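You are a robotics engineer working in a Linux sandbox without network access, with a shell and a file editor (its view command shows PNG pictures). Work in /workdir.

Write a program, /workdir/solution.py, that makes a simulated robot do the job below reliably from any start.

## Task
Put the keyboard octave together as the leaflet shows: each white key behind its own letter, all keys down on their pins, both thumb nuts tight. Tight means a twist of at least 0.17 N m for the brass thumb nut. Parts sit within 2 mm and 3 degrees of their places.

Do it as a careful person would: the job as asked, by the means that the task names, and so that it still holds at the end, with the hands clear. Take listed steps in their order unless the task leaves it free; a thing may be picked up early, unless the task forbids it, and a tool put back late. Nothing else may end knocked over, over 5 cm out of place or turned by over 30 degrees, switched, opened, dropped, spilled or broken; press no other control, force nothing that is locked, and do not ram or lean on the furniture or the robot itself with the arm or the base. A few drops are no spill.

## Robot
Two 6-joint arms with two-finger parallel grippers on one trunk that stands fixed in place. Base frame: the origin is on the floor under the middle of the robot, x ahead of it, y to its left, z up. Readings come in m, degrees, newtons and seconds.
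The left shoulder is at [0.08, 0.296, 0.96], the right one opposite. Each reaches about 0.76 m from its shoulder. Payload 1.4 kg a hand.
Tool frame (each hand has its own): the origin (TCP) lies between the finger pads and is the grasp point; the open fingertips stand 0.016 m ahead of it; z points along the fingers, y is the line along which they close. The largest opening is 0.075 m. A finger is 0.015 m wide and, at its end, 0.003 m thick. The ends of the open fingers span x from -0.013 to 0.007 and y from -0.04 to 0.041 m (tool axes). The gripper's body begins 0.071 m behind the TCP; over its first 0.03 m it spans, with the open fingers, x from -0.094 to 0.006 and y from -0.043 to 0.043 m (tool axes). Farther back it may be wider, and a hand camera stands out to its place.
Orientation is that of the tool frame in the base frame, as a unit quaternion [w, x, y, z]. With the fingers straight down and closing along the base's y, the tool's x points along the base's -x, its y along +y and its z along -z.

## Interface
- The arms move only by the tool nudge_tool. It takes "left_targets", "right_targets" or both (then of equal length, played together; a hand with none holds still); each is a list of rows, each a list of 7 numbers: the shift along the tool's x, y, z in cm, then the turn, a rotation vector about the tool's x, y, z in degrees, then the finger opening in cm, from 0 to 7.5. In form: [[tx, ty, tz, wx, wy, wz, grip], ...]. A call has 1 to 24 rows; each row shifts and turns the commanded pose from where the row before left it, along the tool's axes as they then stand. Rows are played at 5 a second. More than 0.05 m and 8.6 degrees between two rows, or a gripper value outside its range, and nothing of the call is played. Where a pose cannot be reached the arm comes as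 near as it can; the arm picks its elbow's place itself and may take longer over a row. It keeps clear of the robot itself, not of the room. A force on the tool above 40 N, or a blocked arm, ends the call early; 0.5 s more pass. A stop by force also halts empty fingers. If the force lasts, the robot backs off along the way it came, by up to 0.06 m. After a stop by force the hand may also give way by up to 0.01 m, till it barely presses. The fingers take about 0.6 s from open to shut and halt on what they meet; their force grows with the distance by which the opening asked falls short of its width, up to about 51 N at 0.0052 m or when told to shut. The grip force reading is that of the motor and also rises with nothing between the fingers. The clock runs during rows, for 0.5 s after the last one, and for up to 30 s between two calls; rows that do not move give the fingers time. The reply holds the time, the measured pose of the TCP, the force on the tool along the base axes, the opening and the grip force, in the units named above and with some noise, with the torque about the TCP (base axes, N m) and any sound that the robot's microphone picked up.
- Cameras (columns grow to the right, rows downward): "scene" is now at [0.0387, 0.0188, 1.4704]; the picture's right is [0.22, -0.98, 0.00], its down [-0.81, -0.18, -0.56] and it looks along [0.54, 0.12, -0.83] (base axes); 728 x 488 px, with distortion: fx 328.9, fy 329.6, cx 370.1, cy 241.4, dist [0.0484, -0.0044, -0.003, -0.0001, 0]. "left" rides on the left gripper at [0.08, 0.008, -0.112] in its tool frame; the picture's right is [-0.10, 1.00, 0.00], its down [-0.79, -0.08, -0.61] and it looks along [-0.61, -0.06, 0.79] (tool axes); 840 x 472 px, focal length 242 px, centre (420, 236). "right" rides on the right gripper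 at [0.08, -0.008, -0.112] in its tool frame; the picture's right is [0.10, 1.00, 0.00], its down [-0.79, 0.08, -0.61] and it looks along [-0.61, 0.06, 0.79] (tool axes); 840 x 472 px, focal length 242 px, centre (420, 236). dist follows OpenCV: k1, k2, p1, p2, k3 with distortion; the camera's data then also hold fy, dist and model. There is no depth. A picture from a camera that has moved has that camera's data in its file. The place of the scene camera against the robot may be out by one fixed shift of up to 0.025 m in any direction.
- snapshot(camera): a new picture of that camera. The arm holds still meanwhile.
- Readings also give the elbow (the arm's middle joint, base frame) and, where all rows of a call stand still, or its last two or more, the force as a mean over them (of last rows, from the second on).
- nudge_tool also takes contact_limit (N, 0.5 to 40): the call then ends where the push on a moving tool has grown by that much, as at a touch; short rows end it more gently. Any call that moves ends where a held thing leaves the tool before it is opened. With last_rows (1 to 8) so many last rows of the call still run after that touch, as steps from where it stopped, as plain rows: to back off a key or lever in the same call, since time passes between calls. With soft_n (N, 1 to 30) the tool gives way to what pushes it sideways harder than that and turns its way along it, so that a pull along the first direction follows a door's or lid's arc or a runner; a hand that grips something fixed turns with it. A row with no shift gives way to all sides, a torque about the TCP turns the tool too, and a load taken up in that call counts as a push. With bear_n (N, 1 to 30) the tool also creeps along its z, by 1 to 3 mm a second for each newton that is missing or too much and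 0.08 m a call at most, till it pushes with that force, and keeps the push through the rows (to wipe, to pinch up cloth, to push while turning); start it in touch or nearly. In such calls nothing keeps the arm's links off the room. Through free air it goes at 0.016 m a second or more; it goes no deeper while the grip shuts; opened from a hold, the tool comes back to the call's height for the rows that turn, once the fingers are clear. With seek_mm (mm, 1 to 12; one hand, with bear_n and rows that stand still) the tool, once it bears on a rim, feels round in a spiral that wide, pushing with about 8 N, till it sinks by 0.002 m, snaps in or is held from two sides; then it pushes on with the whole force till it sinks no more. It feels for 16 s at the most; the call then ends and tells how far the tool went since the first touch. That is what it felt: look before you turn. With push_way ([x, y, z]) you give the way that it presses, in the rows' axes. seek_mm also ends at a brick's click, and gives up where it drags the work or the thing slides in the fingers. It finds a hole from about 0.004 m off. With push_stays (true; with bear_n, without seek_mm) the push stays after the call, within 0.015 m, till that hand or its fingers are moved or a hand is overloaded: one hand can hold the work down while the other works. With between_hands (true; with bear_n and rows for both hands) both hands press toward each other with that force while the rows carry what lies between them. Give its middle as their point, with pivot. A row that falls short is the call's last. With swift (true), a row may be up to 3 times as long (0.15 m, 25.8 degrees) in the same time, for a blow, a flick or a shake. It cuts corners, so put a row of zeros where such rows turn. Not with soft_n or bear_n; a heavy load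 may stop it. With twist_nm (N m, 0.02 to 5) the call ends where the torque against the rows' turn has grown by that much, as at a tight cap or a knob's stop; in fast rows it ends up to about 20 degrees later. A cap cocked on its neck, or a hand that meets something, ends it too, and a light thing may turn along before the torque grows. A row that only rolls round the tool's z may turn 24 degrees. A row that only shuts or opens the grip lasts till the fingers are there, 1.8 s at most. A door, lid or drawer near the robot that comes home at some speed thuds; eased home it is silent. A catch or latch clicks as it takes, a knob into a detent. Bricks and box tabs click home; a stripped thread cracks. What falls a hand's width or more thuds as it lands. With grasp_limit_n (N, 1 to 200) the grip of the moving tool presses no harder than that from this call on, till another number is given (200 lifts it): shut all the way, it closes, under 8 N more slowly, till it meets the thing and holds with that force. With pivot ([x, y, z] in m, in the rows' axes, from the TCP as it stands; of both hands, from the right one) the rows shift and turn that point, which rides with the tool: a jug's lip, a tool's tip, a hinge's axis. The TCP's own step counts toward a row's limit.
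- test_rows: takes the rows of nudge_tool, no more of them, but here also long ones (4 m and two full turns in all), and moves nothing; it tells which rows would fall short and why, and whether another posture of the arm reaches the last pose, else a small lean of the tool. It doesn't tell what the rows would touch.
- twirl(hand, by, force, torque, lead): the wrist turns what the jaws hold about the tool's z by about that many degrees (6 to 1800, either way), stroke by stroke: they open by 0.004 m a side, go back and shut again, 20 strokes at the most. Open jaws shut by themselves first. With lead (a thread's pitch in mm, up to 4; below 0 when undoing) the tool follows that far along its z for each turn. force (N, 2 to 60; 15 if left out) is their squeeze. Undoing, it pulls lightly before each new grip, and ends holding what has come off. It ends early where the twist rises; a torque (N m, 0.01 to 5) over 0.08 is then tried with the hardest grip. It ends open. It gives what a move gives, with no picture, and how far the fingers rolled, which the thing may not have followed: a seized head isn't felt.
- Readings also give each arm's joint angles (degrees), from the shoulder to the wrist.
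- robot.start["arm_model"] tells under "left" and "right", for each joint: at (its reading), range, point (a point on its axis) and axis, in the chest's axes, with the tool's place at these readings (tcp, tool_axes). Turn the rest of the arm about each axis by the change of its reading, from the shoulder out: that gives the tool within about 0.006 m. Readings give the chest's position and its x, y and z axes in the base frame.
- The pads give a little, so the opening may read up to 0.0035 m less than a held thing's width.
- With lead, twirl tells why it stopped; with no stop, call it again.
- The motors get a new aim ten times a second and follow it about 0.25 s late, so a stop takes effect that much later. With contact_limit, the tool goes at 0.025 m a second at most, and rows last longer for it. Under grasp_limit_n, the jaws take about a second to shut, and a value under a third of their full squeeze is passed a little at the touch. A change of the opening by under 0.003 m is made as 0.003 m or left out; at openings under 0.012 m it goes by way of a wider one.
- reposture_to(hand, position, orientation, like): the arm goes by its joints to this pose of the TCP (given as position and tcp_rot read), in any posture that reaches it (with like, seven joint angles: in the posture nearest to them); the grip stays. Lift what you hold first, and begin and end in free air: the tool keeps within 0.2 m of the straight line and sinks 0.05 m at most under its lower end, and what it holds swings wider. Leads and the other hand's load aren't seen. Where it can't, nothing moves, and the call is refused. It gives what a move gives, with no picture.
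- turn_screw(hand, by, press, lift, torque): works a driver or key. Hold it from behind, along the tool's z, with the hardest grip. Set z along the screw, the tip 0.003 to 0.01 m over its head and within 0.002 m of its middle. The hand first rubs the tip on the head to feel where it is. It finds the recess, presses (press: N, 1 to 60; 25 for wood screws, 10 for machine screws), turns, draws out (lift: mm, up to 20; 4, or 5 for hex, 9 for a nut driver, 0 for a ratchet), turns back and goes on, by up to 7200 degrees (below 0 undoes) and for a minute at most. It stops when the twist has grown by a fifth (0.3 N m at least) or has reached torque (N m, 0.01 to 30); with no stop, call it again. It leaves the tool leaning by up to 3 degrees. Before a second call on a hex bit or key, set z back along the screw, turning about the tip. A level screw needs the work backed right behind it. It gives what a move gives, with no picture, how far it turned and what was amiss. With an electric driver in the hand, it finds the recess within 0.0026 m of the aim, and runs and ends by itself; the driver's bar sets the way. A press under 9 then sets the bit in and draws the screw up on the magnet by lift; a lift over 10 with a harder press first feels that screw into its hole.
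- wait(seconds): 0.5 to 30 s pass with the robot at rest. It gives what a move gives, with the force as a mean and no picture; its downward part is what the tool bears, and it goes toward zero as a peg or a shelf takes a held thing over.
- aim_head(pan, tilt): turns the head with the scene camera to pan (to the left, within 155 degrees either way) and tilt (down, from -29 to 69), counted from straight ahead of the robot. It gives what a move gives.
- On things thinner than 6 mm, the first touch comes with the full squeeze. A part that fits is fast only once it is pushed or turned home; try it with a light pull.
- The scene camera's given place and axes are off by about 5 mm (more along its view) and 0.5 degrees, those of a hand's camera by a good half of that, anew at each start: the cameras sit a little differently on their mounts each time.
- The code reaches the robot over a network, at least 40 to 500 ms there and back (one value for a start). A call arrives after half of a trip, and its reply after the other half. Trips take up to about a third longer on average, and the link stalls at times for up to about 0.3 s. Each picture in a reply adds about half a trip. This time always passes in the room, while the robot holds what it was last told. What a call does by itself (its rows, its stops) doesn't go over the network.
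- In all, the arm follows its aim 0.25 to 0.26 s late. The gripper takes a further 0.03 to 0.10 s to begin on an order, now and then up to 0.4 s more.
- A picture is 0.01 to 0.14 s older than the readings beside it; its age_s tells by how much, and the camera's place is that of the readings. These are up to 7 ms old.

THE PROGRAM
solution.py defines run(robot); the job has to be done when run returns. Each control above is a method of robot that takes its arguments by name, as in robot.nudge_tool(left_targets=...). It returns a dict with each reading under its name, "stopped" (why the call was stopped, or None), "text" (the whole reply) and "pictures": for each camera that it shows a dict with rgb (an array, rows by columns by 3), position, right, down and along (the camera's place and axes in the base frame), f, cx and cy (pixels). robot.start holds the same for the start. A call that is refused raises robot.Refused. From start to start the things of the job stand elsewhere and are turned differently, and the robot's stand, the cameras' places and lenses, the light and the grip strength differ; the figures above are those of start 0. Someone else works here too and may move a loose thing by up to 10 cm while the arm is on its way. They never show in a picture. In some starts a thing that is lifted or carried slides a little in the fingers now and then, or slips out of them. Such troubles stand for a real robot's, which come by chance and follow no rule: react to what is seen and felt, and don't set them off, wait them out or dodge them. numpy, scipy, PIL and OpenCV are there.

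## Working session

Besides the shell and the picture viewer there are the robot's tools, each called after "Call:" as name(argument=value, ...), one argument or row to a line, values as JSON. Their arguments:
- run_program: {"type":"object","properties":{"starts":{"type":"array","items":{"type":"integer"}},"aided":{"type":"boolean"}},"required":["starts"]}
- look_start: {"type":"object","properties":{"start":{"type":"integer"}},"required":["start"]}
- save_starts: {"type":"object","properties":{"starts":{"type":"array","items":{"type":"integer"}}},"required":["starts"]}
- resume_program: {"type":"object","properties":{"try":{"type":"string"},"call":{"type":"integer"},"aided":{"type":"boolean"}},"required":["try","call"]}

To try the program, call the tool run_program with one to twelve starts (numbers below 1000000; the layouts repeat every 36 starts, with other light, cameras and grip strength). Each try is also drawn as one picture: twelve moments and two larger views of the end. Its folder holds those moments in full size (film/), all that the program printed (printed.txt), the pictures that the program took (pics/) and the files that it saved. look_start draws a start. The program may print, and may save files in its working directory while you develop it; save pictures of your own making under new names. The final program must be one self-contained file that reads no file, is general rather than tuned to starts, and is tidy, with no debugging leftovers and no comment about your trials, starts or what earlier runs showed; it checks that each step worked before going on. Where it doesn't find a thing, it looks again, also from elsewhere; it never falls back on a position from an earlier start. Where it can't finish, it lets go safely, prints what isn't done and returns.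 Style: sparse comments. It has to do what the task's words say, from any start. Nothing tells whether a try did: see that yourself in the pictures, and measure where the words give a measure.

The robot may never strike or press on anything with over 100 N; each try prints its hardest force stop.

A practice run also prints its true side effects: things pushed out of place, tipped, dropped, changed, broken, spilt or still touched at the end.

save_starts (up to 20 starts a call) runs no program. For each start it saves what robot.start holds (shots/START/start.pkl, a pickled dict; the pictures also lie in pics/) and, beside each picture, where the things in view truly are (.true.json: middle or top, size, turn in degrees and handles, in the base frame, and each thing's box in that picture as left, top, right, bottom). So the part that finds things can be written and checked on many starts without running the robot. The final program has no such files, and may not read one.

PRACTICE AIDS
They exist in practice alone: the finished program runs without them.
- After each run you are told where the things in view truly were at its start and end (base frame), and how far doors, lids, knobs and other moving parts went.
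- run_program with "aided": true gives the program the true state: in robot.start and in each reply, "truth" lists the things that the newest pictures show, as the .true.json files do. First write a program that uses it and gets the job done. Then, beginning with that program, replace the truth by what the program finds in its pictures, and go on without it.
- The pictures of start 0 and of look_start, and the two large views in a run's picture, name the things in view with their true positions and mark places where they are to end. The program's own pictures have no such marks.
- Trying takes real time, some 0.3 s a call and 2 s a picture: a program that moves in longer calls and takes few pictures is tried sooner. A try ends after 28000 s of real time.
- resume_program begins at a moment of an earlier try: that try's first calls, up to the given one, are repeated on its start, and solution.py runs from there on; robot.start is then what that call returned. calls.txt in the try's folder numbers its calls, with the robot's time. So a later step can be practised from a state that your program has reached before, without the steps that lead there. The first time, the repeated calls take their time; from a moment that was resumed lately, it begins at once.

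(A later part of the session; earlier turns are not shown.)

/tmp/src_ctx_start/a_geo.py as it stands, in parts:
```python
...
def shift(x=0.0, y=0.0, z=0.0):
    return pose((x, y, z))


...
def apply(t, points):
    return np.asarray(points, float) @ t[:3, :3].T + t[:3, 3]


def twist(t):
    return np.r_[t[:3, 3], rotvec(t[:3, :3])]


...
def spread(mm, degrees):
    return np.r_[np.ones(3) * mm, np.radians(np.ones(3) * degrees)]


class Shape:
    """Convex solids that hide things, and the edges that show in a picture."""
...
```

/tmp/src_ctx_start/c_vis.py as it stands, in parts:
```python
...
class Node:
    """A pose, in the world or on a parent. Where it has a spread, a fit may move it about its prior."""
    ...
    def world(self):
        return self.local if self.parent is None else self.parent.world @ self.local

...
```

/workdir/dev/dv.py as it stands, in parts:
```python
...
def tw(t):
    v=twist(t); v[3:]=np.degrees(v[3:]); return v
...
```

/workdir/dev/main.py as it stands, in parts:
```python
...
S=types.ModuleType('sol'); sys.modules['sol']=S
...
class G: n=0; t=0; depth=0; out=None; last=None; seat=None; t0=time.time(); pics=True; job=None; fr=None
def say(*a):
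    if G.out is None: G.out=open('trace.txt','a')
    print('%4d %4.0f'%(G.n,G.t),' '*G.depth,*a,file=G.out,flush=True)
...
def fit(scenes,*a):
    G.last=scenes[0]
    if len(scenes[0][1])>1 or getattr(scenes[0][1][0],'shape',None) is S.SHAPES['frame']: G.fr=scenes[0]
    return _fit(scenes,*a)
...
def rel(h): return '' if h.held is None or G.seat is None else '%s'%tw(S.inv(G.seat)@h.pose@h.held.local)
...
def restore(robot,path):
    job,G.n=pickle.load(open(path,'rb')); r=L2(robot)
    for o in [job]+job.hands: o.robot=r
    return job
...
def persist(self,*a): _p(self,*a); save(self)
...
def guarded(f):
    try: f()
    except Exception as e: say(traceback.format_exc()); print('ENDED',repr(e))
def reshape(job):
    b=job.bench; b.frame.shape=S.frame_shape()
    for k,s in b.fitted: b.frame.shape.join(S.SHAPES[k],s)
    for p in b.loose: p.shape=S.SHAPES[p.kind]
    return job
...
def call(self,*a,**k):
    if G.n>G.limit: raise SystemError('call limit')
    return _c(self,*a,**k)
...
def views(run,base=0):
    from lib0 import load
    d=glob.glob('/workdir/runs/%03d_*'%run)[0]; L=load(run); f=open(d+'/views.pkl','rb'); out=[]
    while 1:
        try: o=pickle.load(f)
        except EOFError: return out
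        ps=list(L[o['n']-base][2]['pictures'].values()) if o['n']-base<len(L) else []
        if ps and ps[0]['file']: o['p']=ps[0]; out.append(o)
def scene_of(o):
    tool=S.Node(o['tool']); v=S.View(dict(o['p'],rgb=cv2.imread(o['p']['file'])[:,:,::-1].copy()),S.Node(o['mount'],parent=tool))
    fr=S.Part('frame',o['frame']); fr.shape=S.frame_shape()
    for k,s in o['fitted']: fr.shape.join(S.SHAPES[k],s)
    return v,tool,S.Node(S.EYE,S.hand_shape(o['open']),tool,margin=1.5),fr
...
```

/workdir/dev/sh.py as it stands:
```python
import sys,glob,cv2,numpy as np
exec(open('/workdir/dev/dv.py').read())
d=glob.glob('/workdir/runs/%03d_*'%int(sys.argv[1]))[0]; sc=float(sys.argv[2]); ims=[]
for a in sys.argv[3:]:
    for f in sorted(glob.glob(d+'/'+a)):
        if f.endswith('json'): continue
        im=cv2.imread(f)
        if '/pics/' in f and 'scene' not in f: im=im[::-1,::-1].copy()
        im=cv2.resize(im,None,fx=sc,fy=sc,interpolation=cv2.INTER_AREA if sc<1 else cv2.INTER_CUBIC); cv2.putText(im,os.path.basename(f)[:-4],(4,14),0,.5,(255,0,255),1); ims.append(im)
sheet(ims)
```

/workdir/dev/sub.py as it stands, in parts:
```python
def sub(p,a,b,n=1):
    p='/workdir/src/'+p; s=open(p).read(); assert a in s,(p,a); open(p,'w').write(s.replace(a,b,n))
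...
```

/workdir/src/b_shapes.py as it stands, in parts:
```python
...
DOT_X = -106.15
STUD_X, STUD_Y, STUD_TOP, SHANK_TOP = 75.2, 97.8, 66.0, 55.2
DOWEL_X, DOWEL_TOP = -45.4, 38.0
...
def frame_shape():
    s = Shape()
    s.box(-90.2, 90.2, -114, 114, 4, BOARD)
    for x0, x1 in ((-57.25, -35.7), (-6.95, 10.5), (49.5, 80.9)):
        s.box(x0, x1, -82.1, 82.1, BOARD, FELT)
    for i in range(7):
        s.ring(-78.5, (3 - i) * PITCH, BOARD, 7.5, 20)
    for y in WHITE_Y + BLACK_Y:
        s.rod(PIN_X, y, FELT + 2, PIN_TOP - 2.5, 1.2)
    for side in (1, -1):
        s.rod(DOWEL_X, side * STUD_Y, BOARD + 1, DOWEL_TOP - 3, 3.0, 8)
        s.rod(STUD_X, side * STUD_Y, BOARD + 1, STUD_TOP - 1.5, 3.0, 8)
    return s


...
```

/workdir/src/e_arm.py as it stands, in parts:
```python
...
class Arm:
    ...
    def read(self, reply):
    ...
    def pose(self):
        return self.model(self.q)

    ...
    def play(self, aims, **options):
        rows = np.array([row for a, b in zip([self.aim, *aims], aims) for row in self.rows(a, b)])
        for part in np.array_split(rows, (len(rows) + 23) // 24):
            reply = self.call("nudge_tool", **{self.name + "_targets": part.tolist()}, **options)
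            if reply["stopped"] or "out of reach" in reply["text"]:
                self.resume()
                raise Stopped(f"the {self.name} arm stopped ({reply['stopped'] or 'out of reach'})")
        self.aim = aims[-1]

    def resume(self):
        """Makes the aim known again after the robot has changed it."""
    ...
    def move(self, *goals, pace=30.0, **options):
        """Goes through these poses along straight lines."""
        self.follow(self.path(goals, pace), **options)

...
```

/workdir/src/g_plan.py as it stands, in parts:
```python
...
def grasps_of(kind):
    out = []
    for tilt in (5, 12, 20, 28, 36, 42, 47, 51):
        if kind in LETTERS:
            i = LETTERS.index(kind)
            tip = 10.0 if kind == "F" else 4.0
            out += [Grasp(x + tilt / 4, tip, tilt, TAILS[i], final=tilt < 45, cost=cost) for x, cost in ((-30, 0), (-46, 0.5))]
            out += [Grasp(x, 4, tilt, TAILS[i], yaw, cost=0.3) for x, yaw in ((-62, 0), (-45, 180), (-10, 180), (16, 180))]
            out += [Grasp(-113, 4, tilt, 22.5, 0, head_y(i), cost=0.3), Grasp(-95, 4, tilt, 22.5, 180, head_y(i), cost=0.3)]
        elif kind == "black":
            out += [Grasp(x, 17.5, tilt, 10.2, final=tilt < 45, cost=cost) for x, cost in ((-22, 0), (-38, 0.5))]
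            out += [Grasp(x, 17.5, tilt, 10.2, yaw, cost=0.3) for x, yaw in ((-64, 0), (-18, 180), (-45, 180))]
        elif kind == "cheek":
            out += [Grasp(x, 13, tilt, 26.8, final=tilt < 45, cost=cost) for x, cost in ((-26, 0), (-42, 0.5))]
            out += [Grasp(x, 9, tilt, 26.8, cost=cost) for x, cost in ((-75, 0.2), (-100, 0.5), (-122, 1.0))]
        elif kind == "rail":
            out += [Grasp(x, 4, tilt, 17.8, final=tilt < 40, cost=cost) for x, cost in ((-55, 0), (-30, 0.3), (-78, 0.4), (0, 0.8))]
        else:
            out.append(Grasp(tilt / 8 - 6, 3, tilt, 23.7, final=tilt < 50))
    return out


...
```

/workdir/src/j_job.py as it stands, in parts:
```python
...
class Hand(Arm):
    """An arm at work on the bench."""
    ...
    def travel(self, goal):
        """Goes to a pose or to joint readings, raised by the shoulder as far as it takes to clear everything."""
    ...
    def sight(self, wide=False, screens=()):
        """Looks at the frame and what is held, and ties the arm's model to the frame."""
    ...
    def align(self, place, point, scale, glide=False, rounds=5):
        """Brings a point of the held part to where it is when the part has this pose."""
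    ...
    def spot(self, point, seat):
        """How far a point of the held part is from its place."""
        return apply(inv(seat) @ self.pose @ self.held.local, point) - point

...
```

```bash
cd /workdir; sed 's/  */ /g; s/\[ /[/g' runs/020_start0/trace.txt | grep -v '^ File' | cut -c1-150 | head -150
```

```text
 535 814 carry cheek(569,-265,10)0.38 right cost 5.3 tilt 28 at [-26. 0. 13.] -> [388. -44. 90.]
 537 820 locate= 0.92/116 fix [1.14 0.95 1.01] yaw 10.5
 539 822 locate= 0.96/121 fix [1.03 1.16 1.12] yaw 10.6
 544 828 pick= open 25.8 score 0.95 in hand [0.98 -0.12 -1.56 0.01 0.4 0.04]
 544 828 set_down right
 551 842 carry= False real 212
 551 842 carry cheek(385,-105,89)0.00 left cost 0.7 tilt 28 at [-26. 0. 13.] -> None
 556 859 locate= 0.99/120 fix [-0.93 8.56 -2.7 ] yaw -90.4
 558 861 locate= 0.89/121 fix [0.77 10.03 -3. ] yaw -90.7
 562 867 pick= open 25.8 score 0.92 in hand [-3.38 0.17 2.09 -0.05 -0.58 0.23]
 562 867 thread cheek
 564 872 sight= [-4.91 1. 56.78 0.01 0.6 -0.01] fr 0.90 held 0.86 [-3.69 2.25 -0.36]
 573 883 sight= [1.13 -0.28 48.84 -0.15 -0.09 0. ] fr 0.88 held 0.99 [-3.64 2.07 -0.32]
 576 888 dip= False [0.67 -0.59 45.95 -0.09 0.23 -0.12]
 577 888 sight= [0.53 0.05 47.44 -0.06 -0.05 0.06] fr 0.90 held 0.94 [-3.58 2.19 -0.45]
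 579 891 sight= [-1.06 0.16 47.09 -0.03 0.31 0.06] fr 0.86 held 0.97 [-3.41 2.03 -0.53]
 584 896 sight= [0.52 -0.91 47.89 -0.32 0.03 -0.11] fr 0.87 held 0.94 [-3.5 2.15 -0.49]
 587 898 sight= [1.13 -0.23 48.36 -0.15 -0.12 -0.02] fr 0.86 held 1.00 [-3.53 2.21 -0.49]
 590 905 dip= False [0.83 -0.44 46.1 -0.13 0.07 -0.07]
 591 905 sight= [0.7 0.1 47.37 -0.05 -0.02 0.01] fr 0.88 held 0.95 [-3.54 2.15 -0.5 ]
 593 907 sight= [0.43 -0. 49.05 -0.06 -0.07 0.01] fr 0.88 held 0.98 [-3.44 2.16 -0.58]
 596 912 dip= False [-0. 0.95 46.25 -0.03 0.29 0.13]
 597 912 sight= [0.33 0.09 46.94 -0.03 0.15 -0.03] fr 0.87 held 0.99 [-3.34 2.13 -0.67]
 599 915 sight= [0.11 0.17 49.04 -0.07 0.06 0.01] fr 0.87 held 0.96 [-3.3 2.18 -0.72]
 603 919 sight= [0.89 -0.07 48.24 -0.12 0.02 0. ] fr 0.86 held 0.99 [-3.41 2.16 -0.62]
 607 923 sight= [2.5 -0.34 48.69 -0.21 -0.18 0.04] fr 0.87 held 0.97 [-3.54 2.09 -0.5 ]
 610 929 dip= False [1.95 -0.1 45.8 -0.14 0.14 0.05]
 611 929 sight= [1.94 0.07 47.18 -0.14 -0.12 0.11] fr 0.90 held 0.95 [-3.46 2.21 -0.62]
 613 931 sight= [-1.41 0.58 46.68 -0.03 0.76 0.06] fr 0.88 held 0.98 [-3.46 2.13 -0.6 ]
 618 936 sight= [0.81 1.08 47.83 0.1 0.34 0.07] fr 0.88 held 0.95 [-3.5 2.13 -0.57]
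 621 942 dip= False [0.52 0.38 45.74 0.17 0.62 -0.03]
 622 942 sight= [0.35 1.5 47.37 0.22 0.5 0.14] fr 0.89 held 0.98 [-3.56 2.15 -0.55]
 624 944 sight= [1.81 0.79 50.15 -0.01 0.14 0.03] fr 0.87 held 0.98 [-3.58 2.19 -0.55]
 627 947 sight= [2.01 -2.3 47.42 -0.93 0.15 -0.16] fr 0.87 held 0.83 [-3.34 2.14 -0.73]
 637 958 sight= [-0.05 -0.25 49.24 -0.46 0.66 0.05] fr 0.87 held 0.98 [-3.63 2.17 -0.5 ]
 640 960 sight= [0.64 -0.68 46.96 -0.58 0.55 0.15] fr 0.87 held 0.96 [-3.39 2.07 -0.67]
 643 966 dip= False [0.44 -1.24 46.12 -0.46 0.65 0.05]
 644 966 sight= [0.39 -0.27 47.41 -0.49 0.46 0.3 ] fr 0.89 held 0.96 [-3.37 2.07 -0.69]
 646 968 sight= [2.04 0.16 50.31 -0.15 0.1 0.27] fr 0.87 held 0.99 [-3.44 2.08 -0.63]
 651 973 sight= [0.15 -2.26 46.91 -0.87 0.5 -0.38] fr 0.86 held 0.95 [-3.32 1.99 -0.71]
 655 977 sight= [-1.61 0.42 48.41 -0.2 0.69 0.03] fr 0.86 held 0.99 [-3.27 2.02 -0.77]
 657 979 sight= [-0.77 -0.09 48.2 -0.28 0.73 -0.1 ] fr 0.89 held 1.00 [-3.48 2.07 -0.6 ]
 658 982 dip= True [-2.68 -0.07 40.46 -0.06 1.57 -0.18]
 659 984 lower= True [-0.91 1.09 41.32 0.07 0.37 -0.01]
 660 984 sight= [-0.63 1.24 40.81 0.05 0.46 -0. ] fr 0.87 held 0.99 [-3.5 2.15 -0.63]
 660 984 seat 
 662 989 sweep= 90 [-0.9 0.37 34.16 0.44 0.52 0.03]
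 663 993 sweep= 0 [-0.76 1.75 34.1 0.14 0.08 0.13]
 664 996 sweep= 45 [-0.66 1.65 34.02 0.13 0.07 0.12]
 665 999 sweep= 135 [-0.78 1.57 34.11 0.21 0.34 0.07]
 665 999 lower= False [-0.78 1.57 34.11 0.21 0.34 0.07]
 666 999 sight= [-0.11 1.41 34.41 0.19 0.29 -0.03] fr 0.87 held 0.97 [-3.42 2.33 -0.84]
 668 1005 sweep= 90 [0.01 1.3 34.33 0.2 0.23 -0.04]
 669 1008 sweep= 0 [-0.05 1.16 34.44 0.03 -0.09 0.12]
 670 1012 sweep= 45 [0.01 1.29 34.38 0.11 0.07 0.06]
 671 1015 sweep= 135 [0.08 1.72 34.41 0.13 0.27 0.1 ]
 671 1015 lower= False [0.08 1.72 34.41 0.13 0.27 0.1 ]
 672 1015 sight= [-0.22 1.43 34.45 0.14 0.24 0.12] fr 0.87 held 0.97 [-3.4 2.31 -0.88]
 674 1021 sweep= 90 [-0.22 1.58 34.33 0.03 0.21 0.12]
 675 1024 sweep= 0 [-0.19 1.45 34.43 0.01 -0.06 0.11]
 676 1027 sweep= 45 [-0.11 1.57 34.49 0.01 0.03 0.12]
 677 1030 sweep= 135 [-0.27 1.11 34.47 0.13 0.15 0.05]
 677 1030 lower= False [-0.27 1.11 34.47 0.13 0.15 0.05]
 678 1030 sight= [0.08 1.28 34.3 0.02 0.05 0.05] fr 0.85 held 0.99 [-3.23 2.25 -1.01]
 680 1036 sweep= 90 [0.18 1.59 34.22 0.03 0.04 0.07]
 681 1040 sweep= 0 [0.1 1.44 34.31 -0.01 -0.24 -0. ]
 682 1043 sweep= 45 [0.24 1.58 34.24 0.02 -0.08 0.07]
 683 1046 sweep= 135 [0.13 0.97 34.33 0.02 -0.02 0.02]
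 683 1046 lower= False [0.13 0.97 34.33 0.02 -0.02 0.02]
 684 1046 sight= [0.1 1.25 34.28 0.02 -0.02 0.03] fr 0.86 held 0.96 [-3.26 2.25 -0.99]
 686 1052 sweep= 90 [0.12 1.45 34.1 0.03 -0.06 0.04]
 687 1055 sweep= 0 [0.14 1.35 34.3 0.02 -0.08 0.03]
 688 1058 sweep= 45 [0.15 1.29 34.31 0.07 -0.09 0.04]
 689 1062 sweep= 135 [0.23 1.46 34.21 0.03 -0.08 0.04]
 689 1062 lower= False [0.23 1.46 34.21 0.03 -0.08 0.04]
 690 1062 sight= [0.12 1.36 34.45 0.1 -0.17 0.11] fr 0.85 held 0.98 [-3.17 2.21 -1.07]
 692 1067 sweep= 90 [0.1 1.67 34.34 0.1 -0.16 0.13]
 693 1071 sweep= 0 [0.04 1.26 34.57 0.07 -0.23 0.1 ]
 694 1074 sweep= 45 [0.17 1.77 34.53 0.12 -0.12 0.08]
 695 1077 sweep= 135 [0.19 1.57 34.63 0.12 -0.13 0.06]
 695 1077 lower= False [0.19 1.57 34.63 0.12 -0.13 0.06]
 696 1077 sight= [-0.04 1.43 34.5 0.09 -0.07 0.05] fr 0.86 held 0.97 [-3.21 2.21 -1.05]
 696 1077 seat RAISED Trouble("the cheek block doesn't go down")
 696 1077 carry RAISED Trouble("the cheek block doesn't go down")
 697 1080 set_down left
 713 1116 survey= frame [458.28 130.45 -1.53] 0.91 rail(625,-73,29)0.31 cheek(713,-182,98)0.41 nut(612,-142,0)0.33 nut(489,-397,1)0.23 missing ['cheek
 713 1116 drag right
 716 1123 locate= 0.96/253 fix [-1.26 -0.34 2.24] yaw 98.8
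 733 1157 survey= frame [458.42 130.36 -1.69] 0.90 rail(624,-73,29)0.34 cheek(638,-213,39)0.37 nut(612,-142,0)0.32 nut(626,-190,0)0.26 missing ['cheek
 733 1157 carry cheek(638,-213,39)0.37 right cost 6.0 tilt 36 at [-26. 0. 13.] -> [512. -24. 0.]
 736 1164 locate= 0.98/114 fix [-0.35 -1.24 1.98] yaw 39.9
 738 1166 locate= 1.00/125 fix [-0.2 -1.45 1.78] yaw 40.0
 743 1173 pick= open 25.8 score 0.95 in hand [-0.57 -0.04 0.05 0.02 0.32 -0.07]
 743 1173 set_down right
 751 1187 carry= False real 789
 751 1187 carry cheek(451,-23,0)0.00 left cost 0.7 tilt 28 at [-26. 0. 13.] -> None
 756 1203 locate= 0.95/114 fix [-0.3 -1.14 -2.61] yaw -0.1
 758 1205 locate= 0.97/127 fix [-1.29 -1.27 -2.31] yaw 0.1
 763 1212 pick= open 25.8 score 0.92 in hand [1.42 -0.11 -0.39 0.02 -0.1 -0.3 ]
 763 1212 thread cheek
 765 1217 sight= [-5.7 -0.5 57.1 -0.14 1.06 -0.48] fr 0.87 held 0.93 [0.46 -0.03 0.51]
 771 1224 sight= [-0.07 0.27 48.09 0.18 0.39 0.13] fr 0.86 held 0.91 [0.17 0.01 0.7 ]
 774 1226 sight= [1.35 0.19 48.59 0.21 -0.38 0.05] fr 0.87 held 1.00 [0.97 -0.07 0.08]
 777 1232 dip= False [1.52 0.31 46.12 0.24 -0.14 0.07]
 778 1232 sight= [1.16 0.6 47.24 0.32 -0.41 0.25] fr 0.90 held 0.99 [0.97 -0.15 -0. ]
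 780 1234 sight= [-1.06 -0.21 47.53 -0.15 0.42 -0.06] fr 0.88 held 0.98 [0.88 0.19 -0.03]
 785 1238 sight= [1.21 -1.1 47.79 -0.44 0.12 -0.07] fr 0.85 held 1.00 [0.94 -0.08 -0.01]
 787 1240 sight= [0.31 -0.28 47.77 -0.24 0.34 -0.19] fr 0.85 held 0.98 [0.84 0.16 0.02]
 790 1246 dip= False [-0.84 -0.31 45.1 -0.12 0.76 -0.19]
 791 1246 sight= [-0.98 0.48 46.27 -0.11 0.44 0.1 ] fr 0.88 held 0.99 [1.02 0.13 -0.15]
 793 1248 sight= [-0.52 0.41 46.97 -0.11 0.42 0.03] fr 0.88 held 1.00 [1.06 0.12 -0.17]
 794 1251 dip= True [-2.55 1.46 39.74 0.02 1.3 0.1 ]
 796 1254 lower= True [-1.44 1.31 34.45 0.03 0.62 0.1 ]
 797 1254 sight= [-0. 0.99 33.53 0.02 0.76 -0. ] fr 0.85 held 0.99 [1.18 0.02 -0.26]
 797 1254 seat 
 798 1257 lower= True [0.2 0.36 29.75 -0.03 0.15 -0.04]
 799 1257 sight= [0.01 0.97 29.91 -0.12 0.15 0.04] fr 0.87 held 0.99 [1.15 0.03 -0.24]
 801 1260 sight= [-0.89 1.24 20.96 -0.17 0.65 0.59] fr 0.86 held 0.96 [0.96 -0.07 -0.06]
 802 1262 lower= True [-1.38 1.57 5.6 -0.17 0.56 0.55]
 803 1262 sight= [-2.46 1.22 5.91 -0.18 1.31 0.28] fr 0.87 held 0.89 [-0.18 0.57 0.6 ]
 808 1269 sight= fr 0.85
 808 1269 inspect= [-0.39 0.1 0.86 -0.1 0.54 -0.24] 0.98
 808 1269 press left
 815 1282 sight= fr 0.91
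 815 1282 inspect= [-0.23 -0.06 0.58 -0.12 0.19 -0.09] 0.89
 815 1282 carry= True real 918
 815 1282 checkpoint 815 4
 824 1302 survey= frame [458.48 130.69 -1.62] 0.90 rail(624,-73,29)0.32 nut(488,-398,1)0.33 nut(612,-142,0)0.33 missing ['cheek']
 830 1313 survey= frame [458.39 130.58 -1.68] 0.90 rail(624,-73,29)0.31 nut(612,-142,0)0.33 nut(625,-189,0)0.31 missing ['cheek']
 836 1324 survey= frame [458.39 130.59 -1.62] 0.90 rail(624,-73,29)0.31 nut(612,-142,0)0.33 nut(625,-189,0)0.30 missing ['cheek']
 842 1335 survey= frame [458.41 130.67 -1.63] 0.89 rail(624,-73,29)0.32 nut(625,-189,0)0.32 nut(612,-142,0)0.32 missing ['cheek']
 848 1346 survey= frame [458.45 130.63 -1.61] 0.90 rail(624,-73,29)0.32 nut(612,-142,0)0.32 nut(625,-189,0)0.32 missing ['cheek']
 848 1346 Traceback (most recent call last):
 while job.bench.todo[0][1]!='nut': job.persist(job.fit_next)
 ~~~~~~~~~~~^^^^^^^^^^^^^^
 if step(*arguments):
 ~~~~^^^^^^^^^^^^
 raise Mislaid(f"no {describe(kind)} is to be seen")
sol.Mislaid: no cheek block is to be seen
```

```bash
cd /workdir && ls runs/020_start0/pics | grep scene | grep -v json | head -20; python3 - <<'E'
import cv2,glob
d='/workdir/runs/020_start0/'
a=cv2.imread(d+'d0597_sight.jpg'); print(a.shape)
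b=cv2.imread(d+'d0799_sight.jpg'); print(b.shape)
E
python3 dev/sh.py 20 0.8 d0597_sight.jpg d0799_sight.jpg
```

```text
768_scene.png
770_scene.png
772_scene.png
788_scene.png
790_scene.png
792_scene.png
881_scene.png
883_scene.png
885_scene.png
887_scene.png
889_scene.png
891_scene.png
893_scene.png
895_scene.png
897_scene.png
899_scene.png
901_scene.png
903_scene.png
905_scene.png
907_scene.png
(514, 906, 3)
(514, 906, 3)
```

View /tmp/a.png

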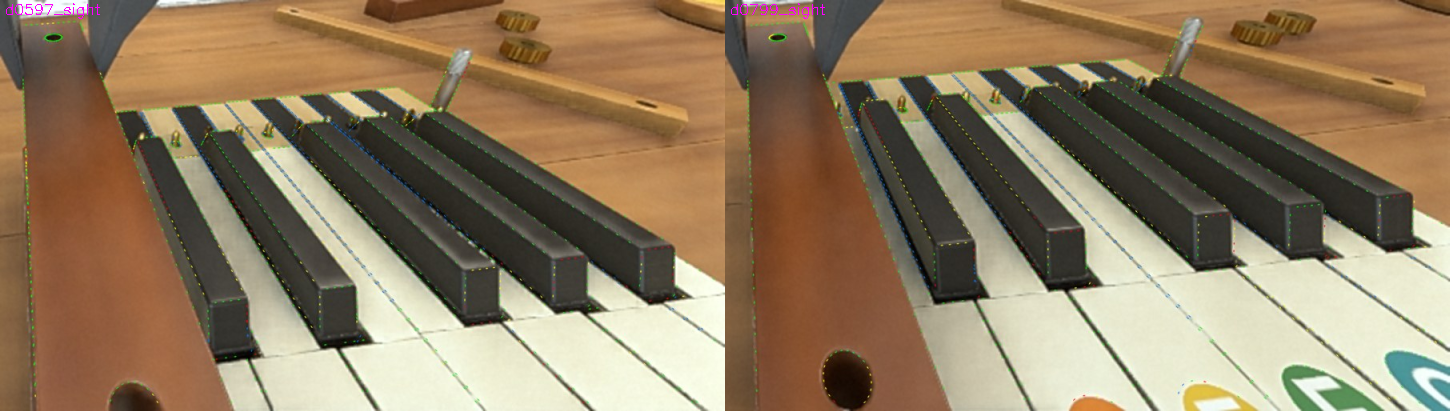

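```bash
cd /workdir && cat > dev/t_bias.py <<'E'
exec(open('/workdir/dev/main.py').read())
import sys
V={o['n']:o for o in views(int(sys.argv[1]),int(sys.argv[2])) if o['what']=='sight'}
for n in eval(sys.argv[3]):
    o=V[n]
    for name,sel in (('all',lambda k:True),('white',lambda k:k in 'CDEFGAB' or k=='frame'),('black',lambda k:k in('black','frame')),('frame',lambda k:k=='frame'),('rigid',None)):
        v,tool,hand,fr=scene_of(o); tool.sigma=S.spread(3,.6)
        seat=o['seat']
        if o['held']: held=S.Node(o['held'][1],S.SHAPES[o['held'][0]],tool,margin=1.0,sigma=S.IN_HAND)
        else: held=S.Node(seat,S.SHAPES['cheek'],margin=1.,sigma=np.r_[1,1,1,np.radians([1,1,1])])
        allb=[('frame',S.Node(fr.world,S.SHAPES['frame']))]+[(k,S.Node(fr.world@s,S.SHAPES[k],sigma=S.PLAY if sel else None)) for k,s in o['fitted']]
        bodies=[b for k,b in allb if not sel or sel(k)]; rest=[b for k,b in allb if b not in bodies]
        S.fit([(v,bodies,[hand,held]+rest)],(3,2,1.5,1.5)); cov=np.sqrt(np.diag(tool.cov)); tool.sigma=None
        S.fit([(v,[held],[hand,fr])],(3,2,1.5))
        print(n,name,tw(S.inv(seat)@held.world),'sd',cov[:3],'glare %.2f'%v.glare, np.array([S.twist(S.inv(b.prior)@b.local)[1] for k,b in allb[1:]]) if name=='all' else '')
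E
OMP_NUM_THREADS=1 python3 dev/t_bias.py 20 535 '(597,799,803,808,815)'; python3 dev/sh.py 20 1 pics/881_scene.png
```

```text
597 all [ 0.35  0.06 46.96 -0.01  0.14 -0.02] sd [0.22 0.24 0.44] glare -0.20 [-0.01 -0.02 -0.01  0.    0.04  0.   -0.01  0.26 -0.03 -0.21 -0.05  0.02]
597 white [ 1.59 -0.27 46.32 -0.1   0.47 -0.26] sd [0.29 0.29 0.54] glare -0.20 
597 black [ 0.54 -0.85 46.62 -0.02 -0.29  0.02] sd [0.28 0.29 0.57] glare -0.20 
597 frame [ 0.67  0.35 46.94 -0.02  0.14 -0.19] sd [2.04 1.   2.78] glare -0.20 
597 rigid [ 0.38  0.14 46.87 -0.05  0.16 -0.03] sd [0.18 0.16 0.35] glare -0.20 
799 all [ 0.1   1.09 30.01 -0.1   0.24 -0.02] sd [0.2  0.22 0.35] glare -0.18 [ 0.   -0.   -0.02  0.04  0.   -0.02 -0.    0.14  0.07 -0.19 -0.01  0.02]
799 white [ 0.3   1.01 29.84 -0.16  0.26 -0.06] sd [0.24 0.22 0.42] glare -0.18 
799 black [ 0.43 -0.04 29.44 -0.19 -0.16  0.09] sd [0.26 0.27 0.52] glare -0.18 
799 frame [ 0.48  1.14 29.91 -0.12  0.16 -0.15] sd [1.96 0.83 2.75] glare -0.18 
799 rigid [-0.35  1.32 30.11 -0.12  0.15  0.09] sd [0.15 0.13 0.28] glare -0.18 
803 all [-2.62  1.09  6.01 -0.17  1.39  0.17] sd [0.17 0.22 0.32] glare -0.15 [ 0.02  0.03 -0.01  0.06  0.04 -0.02  0.    0.04 -0.07 -0.09  0.04 -0.02]
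803 white [-2.23  0.8   5.8  -0.21  1.41  0.11] sd [0.2  0.23 0.37] glare -0.16 
803 black [-3.05  1.3   6.59 -0.03  1.18  0.27] sd [0.24 0.25 0.43] glare -0.15 
803 frame [-0.89  0.32  5.99 -0.14  1.4  -0.15] sd [1.6  0.32 2.7 ] glare -0.16 
803 rigid [-2.83  1.15  6.05 -0.15  1.37  0.24] sd [0.13 0.15 0.26] glare -0.15 
808 all [-0.9   0.49  0.22 -0.36  0.93 -0.15] sd [0.2  0.16 0.28] glare -0.20 [-0.2   0.13 -0.03 -0.01  0.03 -0.02 -0.03  0.15 -0.04 -0.16 -0.01  0.07]
808 white [-0.89  0.45  0.18 -0.35  0.96 -0.19] sd [0.25 0.19 0.35] glare -0.20 
808 black [-0.64  0.38  0.55 -0.31  0.78 -0.2 ] sd [0.27 0.21 0.38] glare -0.20 
808 frame [-0.21  0.25  0.84 -0.22  0.68 -0.42] sd [1.57 0.53 2.58] glare -0.19 
808 rigid [-0.86  0.51  0.26 -0.37  0.95 -0.21] sd [0.16 0.1  0.21] glare -0.20 
815 all [-0.34  0.32  0.36 -0.27  0.15 -0.14] sd [0.18 0.16 0.26] glare -0.20 [-0.2   0.1  -0.07  0.1   0.08 -0.02  0.01  0.04 -0.02 -0.08  0.01  0.07]
815 white [-0.36  0.38  0.3  -0.3   0.16 -0.1 ] sd [0.2  0.19 0.3 ] glare -0.20 
815 black [-0.42  0.4   0.95 -0.07 -0.01 -0.05] sd [0.27 0.23 0.37] glare -0.21 
815 frame [-0.6   0.38 -0.13 -0.23  0.28 -0.08] sd [0.52 0.47 1.01] glare -0.21 
815 rigid [-0.34  0.36  0.29 -0.31  0.23 -0.19] sd [0.1  0.09 0.2 ] glare -0.20 
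```

View /tmp/a.png

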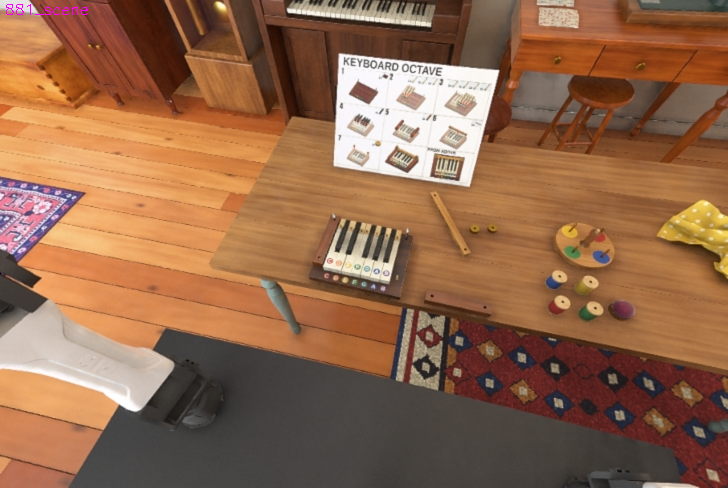

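```bash
cd /workdir && cat > dev/t_stud.py <<'E'
exec(open('/workdir/dev/main.py').read())
import sys
res={}
for run,base in ((18,387),(20,535)):
  for o in views(run,base):
    if o['what']!='sight' or o['n']%2: continue
    v,tool,hand,fr=scene_of(o); tool.sigma=S.spread(3,.6)
    scr=[hand]+([S.Node(o['held'][1],S.SHAPES[o['held'][0]],tool,margin=1.5)] if o['held'] else [])
    bodies=[S.Node(fr.world,S.SHAPES['frame'])]+[S.Node(fr.world@s,S.SHAPES[k],sigma=S.PLAY) for k,s in o['fitted']]
    S.fit([(v,bodies,scr)],(3,2,1.5)); tool.sigma=None
    line=''
    for nm,x,y,z0,z1 in (('studL',S.STUD_X,S.STUD_Y,24,52),('topL',S.STUD_X,S.STUD_Y,57,65),('dowL',S.DOWEL_X,S.STUD_Y,23,35),('studR',S.STUD_X,-S.STUD_Y,24,52),('topR',S.STUD_X,-S.STUD_Y,57,65),('dowR',S.DOWEL_X,-S.STUD_Y,23,35)):
        s=S.Shape(1.2); s.rod(0,0,z0,z1,3.0,8)
        b=S.Node(fr.world@S.shift(x,y,0),s,sigma=np.r_[.01,2,.01,1e-4,1e-4,1e-4])
        e=S.fit([(v,[b],scr+bodies[1:])],(3,2,1.5))
        if b.seen>6: d=S.twist(S.inv(fr.world@S.shift(x,y,0))@b.local)[1]; line+=' %s %.2f(%.1f)'%(nm,d,b.score)
    print(o['n'],o['hand'],S.apply(S.inv(fr.world),v.camera.world[:3,3]).round(),line)
E
OMP_NUM_THREADS=1 python3 dev/t_stud.py | awk 'NR<=22 || NR%4==0'
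```

```text
468 left [-88. -26. 156.]  studL 0.34(1.0) topL 0.02(1.0) studR -0.11(0.9) topR -0.34(0.7) dowR -0.18(0.9)
472 left [-84. -25. 146.]  studL 0.46(0.9) topL 0.14(1.0) studR -0.02(0.9) topR 0.17(0.5)
494 left [-86. -25. 159.]  studL 0.56(1.0) topL -0.08(1.0) studR 0.07(0.9) topR -0.20(0.9)
506 right [-85. -75. 160.]  studL 0.36(0.9) topL -0.07(1.0) studR -0.04(0.8) topR -0.22(0.7)
524 right [-88. -74. 121.]  studL -0.38(0.9) topL 0.31(0.9) studR -0.10(1.0) topR 0.29(0.9) dowR -0.32(1.0)
566 left [-85. 108. 171.]  studR 0.02(1.0) topR -0.03(0.2)
580 left [-82. 108. 152.]  studR -0.01(0.9) topR 0.08(0.8)
588 left [-82. 108. 142.]  studR 0.04(0.9) topR -0.01(0.7)
596 left [-79. 107. 147.]  studR 0.03(0.9) topR -0.12(0.6)
604 left [-79. 107. 147.]  studR -0.01(0.8) topR -0.01(0.9)
634 left [-77. 107. 150.]  studR 0.05(1.0) topR -0.02(0.7)
642 left [-77. 109. 150.]  studR -0.03(0.9) topR -0.05(1.0)
650 left [-77. 109. 150.]  studR -0.09(0.9) topR 0.01(1.0)
658 left [-77. 109. 151.]  studR -0.05(0.9) topR -0.01(1.0)
688 left [-77. 107. 150.]  studR -0.03(1.0) topR 0.02(0.8)
564 left [-75. 110. 169.]  studR 0.04(1.0) topR 0.12(0.8)
584 left [-70. 109. 160.]  studR 0.07(1.0) topR -0.14(0.6)
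618 left [-69. 109. 160.]  studR 0.10(1.0) topR -0.19(0.7)
622 left [-69. 109. 160.]  studR 0.03(1.0) topR -0.11(0.6)
624 left [-69. 109. 162.]  studR 0.08(0.9) topR 0.29(0.7)
640 left [-69. 109. 161.]  studR 0.06(1.0) topR 0.07(0.8)
644 left [-69. 109. 160.]  studR 0.05(0.9) topR 0.34(0.6)
660 left [-70. 110. 154.]  studR 0.01(1.0) topR -0.63(0.2)
684 left [-70. 110. 147.]  studR -0.01(0.8) topR -0.02(0.8)
778 left [-76. 107. 158.]  studR 0.04(1.0) topR 0.02(0.6)
```

```bash
cd /workdir && python3 - <<'E'
exec(open('dev/sub.py').read())
sub('g_plan.py',"for x, cost in ((-26, 0), (-42, 0.5))]","for x, cost in ((-7, 0),)]")
sub('g_plan.py',"for x, cost in ((-75, 0.2), (-100, 0.5), (-122, 1.0))]","for x, cost in ((-40, 0.2), (-70, 0.2), (-100, 0.5), (-122, 1.0))]")
sub('b_shapes.py',"75.2, 97.8, 66.0, 55.2","75.2, 97.8, 68.0, 55.2")
sub('b_shapes.py',"STUD_TOP - 1.5, 3.0, 8)","STUD_TOP - 3.5, 3.0, 8)")
E
cat > solution.py <<'E'
exec(open('/workdir/dev/main.py').read())
def run(robot):
    job=reshape(restore(robot,'/workdir/runs/018_start0/ck0535.pkl')); G.limit=535+200
    sh=S.shift
    def seek(h,force,width):
        way=h.pose[:3,:3].T@-S.UP; t=G.t; t0=time.time()
        r=h.call('nudge_tool',**{h.name+'_targets':[[0]*6+[h.grip/10]]*2},bear_n=force,seek_mm=width,push_way=way.tolist())
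        say('SEEK',force,width,'%.1f s real %.1f'%(G.t-t,time.time()-t0),rel(h),h.force,r['stopped'],r['text'][:420].replace('\n',' | '))
        h.resume(); say('resumed',rel(h),h.force); h.sight()
    def insert(h,seat):
        G.seat=seat; hole=(0,0,0); h.fix=h.frame_fix
        h.travel(seat@sh(z=61)@S.inv(h.held.local)); h.sight(wide=True)
        for x,y,f in ((0,0,3),(1.5,-1,3),(-1.5,2,6),(0,0.7,1.5)):
            h.align(seat@sh(x,y,49.5),hole,(1,1,1.2,1.2,1.2,.5),rounds=2)
            seek(h,f,3)
            if 32<h.spot(hole,seat)[2]<36: seek(h,f,2)
            z=h.spot(hole,seat)[2]
            h.move(sh(z=54-z)@h.pose,pace=5,learn=False); h.sight()
        raise SystemExit
    S.Hand.insert=insert
    def work():
        try: job.persist(job.fit_next)
        except SystemExit: pass
    guarded(work)
E
```

```text
(no output)
```

Call:
resume_program(
  try="018_start0",
  call=535,
)

```text
start 0: the program ran to its end; ended at 993 s after 78 calls; force stops 0; side effects: key cheek1 is still touched; picture: runs/021_start0/film.png
truly, at the start (base frame, m): red dot key middle [0.486, 0.339, 0.748], turned -93.0 degrees; orange dot key middle [0.681, 0.434, 0.748], turned -81.0 degrees; yellow dot key middle [0.511, 0.456, 0.748], turned -101.0 degrees; green dot key middle [0.462, 0.292, 0.748], turned -90.0 degrees; teal dot key middle [0.682, 0.342, 0.748], turned -85.0 degrees; blue dot key middle [0.65, 0.278, 0.748], turned -89.0 degrees; purple dot key middle [0.461, 0.397, 0.748], turned -87.0 degrees; black key middle [0.491, -0.05, 0.754], turned -94.0 degrees; black key middle [0.454, -0.094, 0.754], turned -89.0 degrees; black key middle [0.454, -0.139, 0.754], turned -84.0 degrees; black key middle [0.508, -0.177,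 0.754], turned -93.0 degrees; black key middle [0.469, -0.217, 0.754], turned -99.0 degrees; cheek block middle [0.708, -0.191, 0.751], turned 8.0 degrees; cheek block middle [0.564, -0.273, 0.751], turned -80.0 degrees; stop rail middle [0.425, 0.15, 0.746], turned -90.0 degrees; brass thumb nut middle [0.607, -0.151, 0.747], turned -90.0 degrees
truly, at the end (base frame, m): red dot key middle [0.468, 0.192, 0.773], turned -92.0 degrees; orange dot key middle [0.468, 0.169, 0.773], turned -92.0 degrees; yellow dot key middle [0.467, 0.145, 0.773], turned -92.0 degrees; green dot key middle [0.467, 0.122, 0.773], turned -92.0 degrees; teal dot key middle [0.466, 0.099, 0.773], turned -92.0 degrees; blue dot key middle [0.465, 0.075, 0.773], turned -92.0 degrees; purple dot key middle [0.464, 0.051, 0.773], turned -92.0 degrees; black key middle [0.49, 0.086, 0.779], turned -92.0 degrees; black key middle [0.492, 0.183, 0.779], turned -91.0 degrees; black key middle [0.491, 0.153, 0.779], turned -92.0 degrees; black key middle [0.489, 0.06, 0.779], turned -92.0 degrees; black key middle [0.49, 0.112, 0.779], turned -92.0 degrees; cheek block middle [0.708, -0.191, 0.751], turned 8.0 degrees; cheek block middle [0.491, 0.216, 0.823], turned 88.0 degrees; stop rail middle [0.62, -0.082, 0.746], turned -150.0 degrees; brass thumb nut middle [0.607, -0.151, 0.747], turned -90.0 degrees
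```

```bash
cd /workdir; sed 's/  */ /g; s/\[ /[/g' runs/021_start0/trace.txt | grep -v '^ File' | cut -c1-560 | head -70
```

```text
 535 814 carry cheek(569,-265,10)0.38 right cost 5.4 tilt 28 at [-7. 0. 13.] -> [388. -44. 90.]
 537 820 locate= 0.90/109 fix [0.8 0.55 1.52] yaw 10.7
 539 822 locate= 0.94/113 fix [0.98 1.08 1.14] yaw 10.6
 544 828 pick= open 25.8 score 0.96 in hand [0.18 -0.05 -0.71 -0. -0.18 0.09]
 544 828 set_down right
 551 842 carry= False real 22
 551 842 carry cheek(385,-105,89)0.00 left cost 0.8 tilt 28 at [-7. 0. 13.] -> None
 556 859 locate= 0.96/111 fix [-3.87 5.79 -2.97] yaw -89.9
 558 861 locate= 0.93/114 fix [-3.88 5.69 -3.33] yaw -90.1
 563 868 pick= open 25.8 score 0.98 in hand [-1.57 -0.03 1.52 -0.04 -0.21 -0.39]
 565 874 sight= [-3.13 1.69 59.67 0.07 0.46 0.53] fr 0.90 held 1.00 [-2.23 1.73 0.05]
 568 877 sight= [-0.79 1.65 48.7 0.16 0.5 0.24] fr 0.89 held 0.99 [-2.62 1.98 0.21]
 570 879 sight= [-1.19 -0.29 49.1 -0.23 -0.25 -0.38] fr 0.90 held 1.00 [-2.84 2.16 -0.62]
 571 898 SEEK 3 3 19.0 s real 40.3 [7.08 -2.13 47.51 -0.83 -3.87 -0.44] [4.5 -0.6 6.2] None t: 898.3 | left_position: [0.5362, 0.2142, 0.8357] | left_tcp_rot: [0.273, 0.026, 0.961, -0.033] | left_force: [4.5, -0.6, 6.2] | left_mean force: [0.65, -0.37, 5.27] | left_moment: [0.07, 0.14, 0.06] | left_opening: 0.0258 | left_grip_force: 51.0 | left_joint angles: [9.9, 34.4, 0.0, 96.5, 17.1, 90.7, 6.5] | left_elbow: [0.2269, 0.2711, 1.1781] | right_position: [0.1215, -0.6001, 1.0082] | right_tcp_rot: [0.084, 0.625, 0.773, -0.07] | righ
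 572 899 resumed [7.64 -2.01 48.21 -0.81 -3.97 -0.35] [-6.2 1.4 -1.8]
 573 899 sight= [7.9 -1.51 48.37 -0.88 -3.84 -0.3 ] fr 0.91 held 0.99 [-3.34 2.39 -0.58]
 575 901 sight= [14.07 -3.52 54.22 -1.27 -3.76 -0.6 ] fr 0.92 held 1.00 [-3.2 2.23 -0.43]
 581 908 sight= [-0.18 -0.31 50.68 0.42 1.53 0.6 ] fr 0.88 held 0.96 [-3.31 2.23 0.69]
 586 913 sight= [2.52 -1.75 47.46 0.27 0.64 -0.29] fr 0.89 held 0.94 [-1.77 1.58 -0.22]
 587 932 SEEK 3 3 19.0 s real 40.8 [9.83 -4.8 46.33 -0.17 -2.92 -0.21] [2.8 0.9 5.3] None t: 932.3 | left_position: [0.5377, 0.2126, 0.8352] | left_tcp_rot: [0.269, 0.025, 0.963, -0.027] | left_force: [2.8, 0.9, 5.3] | left_mean force: [-0.58, -0.09, 5.13] | left_moment: [0.05, 0.19, -0.09] | left_opening: 0.0258 | left_grip_force: 51.2 | left_joint angles: [10.3, 35.3, 0.0, 94.9, 18.6, 91.6, 6.8] | left_elbow: [0.23, 0.2691, 1.1762] | right_position: [0.1216, -0.6004, 1.0082] | right_tcp_rot: [0.084, 0.625, 0.773, -0.07] | righ
 588 933 resumed [10.49 -4.81 47.43 -0.17 -3.05 -0.24] [-7. 1.8 -2.6]
 589 933 sight= [12.08 -3.92 45.79 -0.67 -2.65 -0.45] fr 0.88 held 0.97 [-2.72 1.98 -0.17]
 591 936 sight= [14.27 -4.31 53.13 -0.69 -2.5 -0.43] fr 0.89 held 1.00 [-3.06 2.14 -0.22]
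 595 940 sight= [-3.84 2.22 51.83 0.61 -0.35 0.38] fr 0.88 held 1.00 [-3.26 2.32 -0.51]
 600 945 sight= [-2.22 1.81 47.82 0.65 -0.36 0.19] fr 0.87 held 1.00 [-3.46 2.47 -0.61]
 601 964 SEEK 6 3 19.1 s real 48.9 [8.32 0.23 46.69 -0.33 -5.46 0.11] [2.1 -0.5 9.6] None t: 964.2 | left_position: [0.5368, 0.2158, 0.8349] | left_tcp_rot: [0.287, 0.026, 0.957, -0.028] | left_force: [2.1, -0.5, 9.6] | left_mean force: [-0.96, -0.15, 7.58] | left_moment: [0.06, 0.22, 0.1] | left_opening: 0.0258 | left_grip_force: 50.4 | left_joint angles: [10.0, 33.6, 0.0, 98.6, 14.2, 91.6, 6.4] | left_elbow: [0.224, 0.2709, 1.18] | right_position: [0.1217, -0.6007, 1.0081] | right_tcp_rot: [0.084, 0.625, 0.773, -0.07] | right_
 602 965 resumed [9.16 -0.07 48.19 -0.37 -5.74 0.09] [-6.3 1.9 -0.1]
 603 965 sight= [9.49 0.13 48.36 -0.41 -4.97 -0.13] fr 0.92 held 0.99 [-3.31 2.29 0.03]
 605 967 sight= [13.72 -0.8 54.8 -0.49 -5.08 -0.23] fr 0.91 held 0.99 [-3.28 2.29 -0.07]
 608 971 sight= [-0.16 0.75 48.93 0.12 0.43 0.24] fr 0.88 held 0.99 [-3.34 2.43 -0.3 ]
 609 990 SEEK 1.5 3 18.9 s real 47.5 [7.61 0.27 46.51 -0.5 -3.22 -0.03] [-4.3 0.1 2.9] None t: 989.9 | left_position: [0.5369, 0.2166, 0.835] | left_tcp_rot: [0.272, 0.026, 0.962, -0.029] | left_force: [-4.3, 0.1, 2.9] | left_mean force: [-0.08, -0.18, 4.15] | left_moment: [0.01, -0.07, 0.03] | left_opening: 0.0258 | left_grip_force: 51.0 | left_joint angles: [9.7, 34.7, 0.0, 96.0, 17.6, 91.1, 6.4] | left_elbow: [0.228, 0.271, 1.1771] | right_position: [0.1217, -0.6008, 1.008] | right_tcp_rot: [0.084, 0.625, 0.773, -0.07] | right_
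 610 991 resumed [8.17 0.16 47.6 -0.57 -3.37 0. ] [-4.8 0.4 -0.5]
 611 991 sight= [8.11 -0.65 47.78 -0.55 -3.04 -0.3 ] fr 0.90 held 1.00 [-3.62 2.58 -0.13]
 613 993 sight= [16.66 -2.38 56.97 -0.77 -3.74 -0.38] fr 0.92 held 0.99 [-3.44 2.36 -0.08]
```

```bash
cd /workdir && python3 dev/sh.py 21 0.75 d0558_locate.jpg d0563_pick.jpg d0570_sight.jpg d0608_sight.jpg
```

```text
(no output)
```

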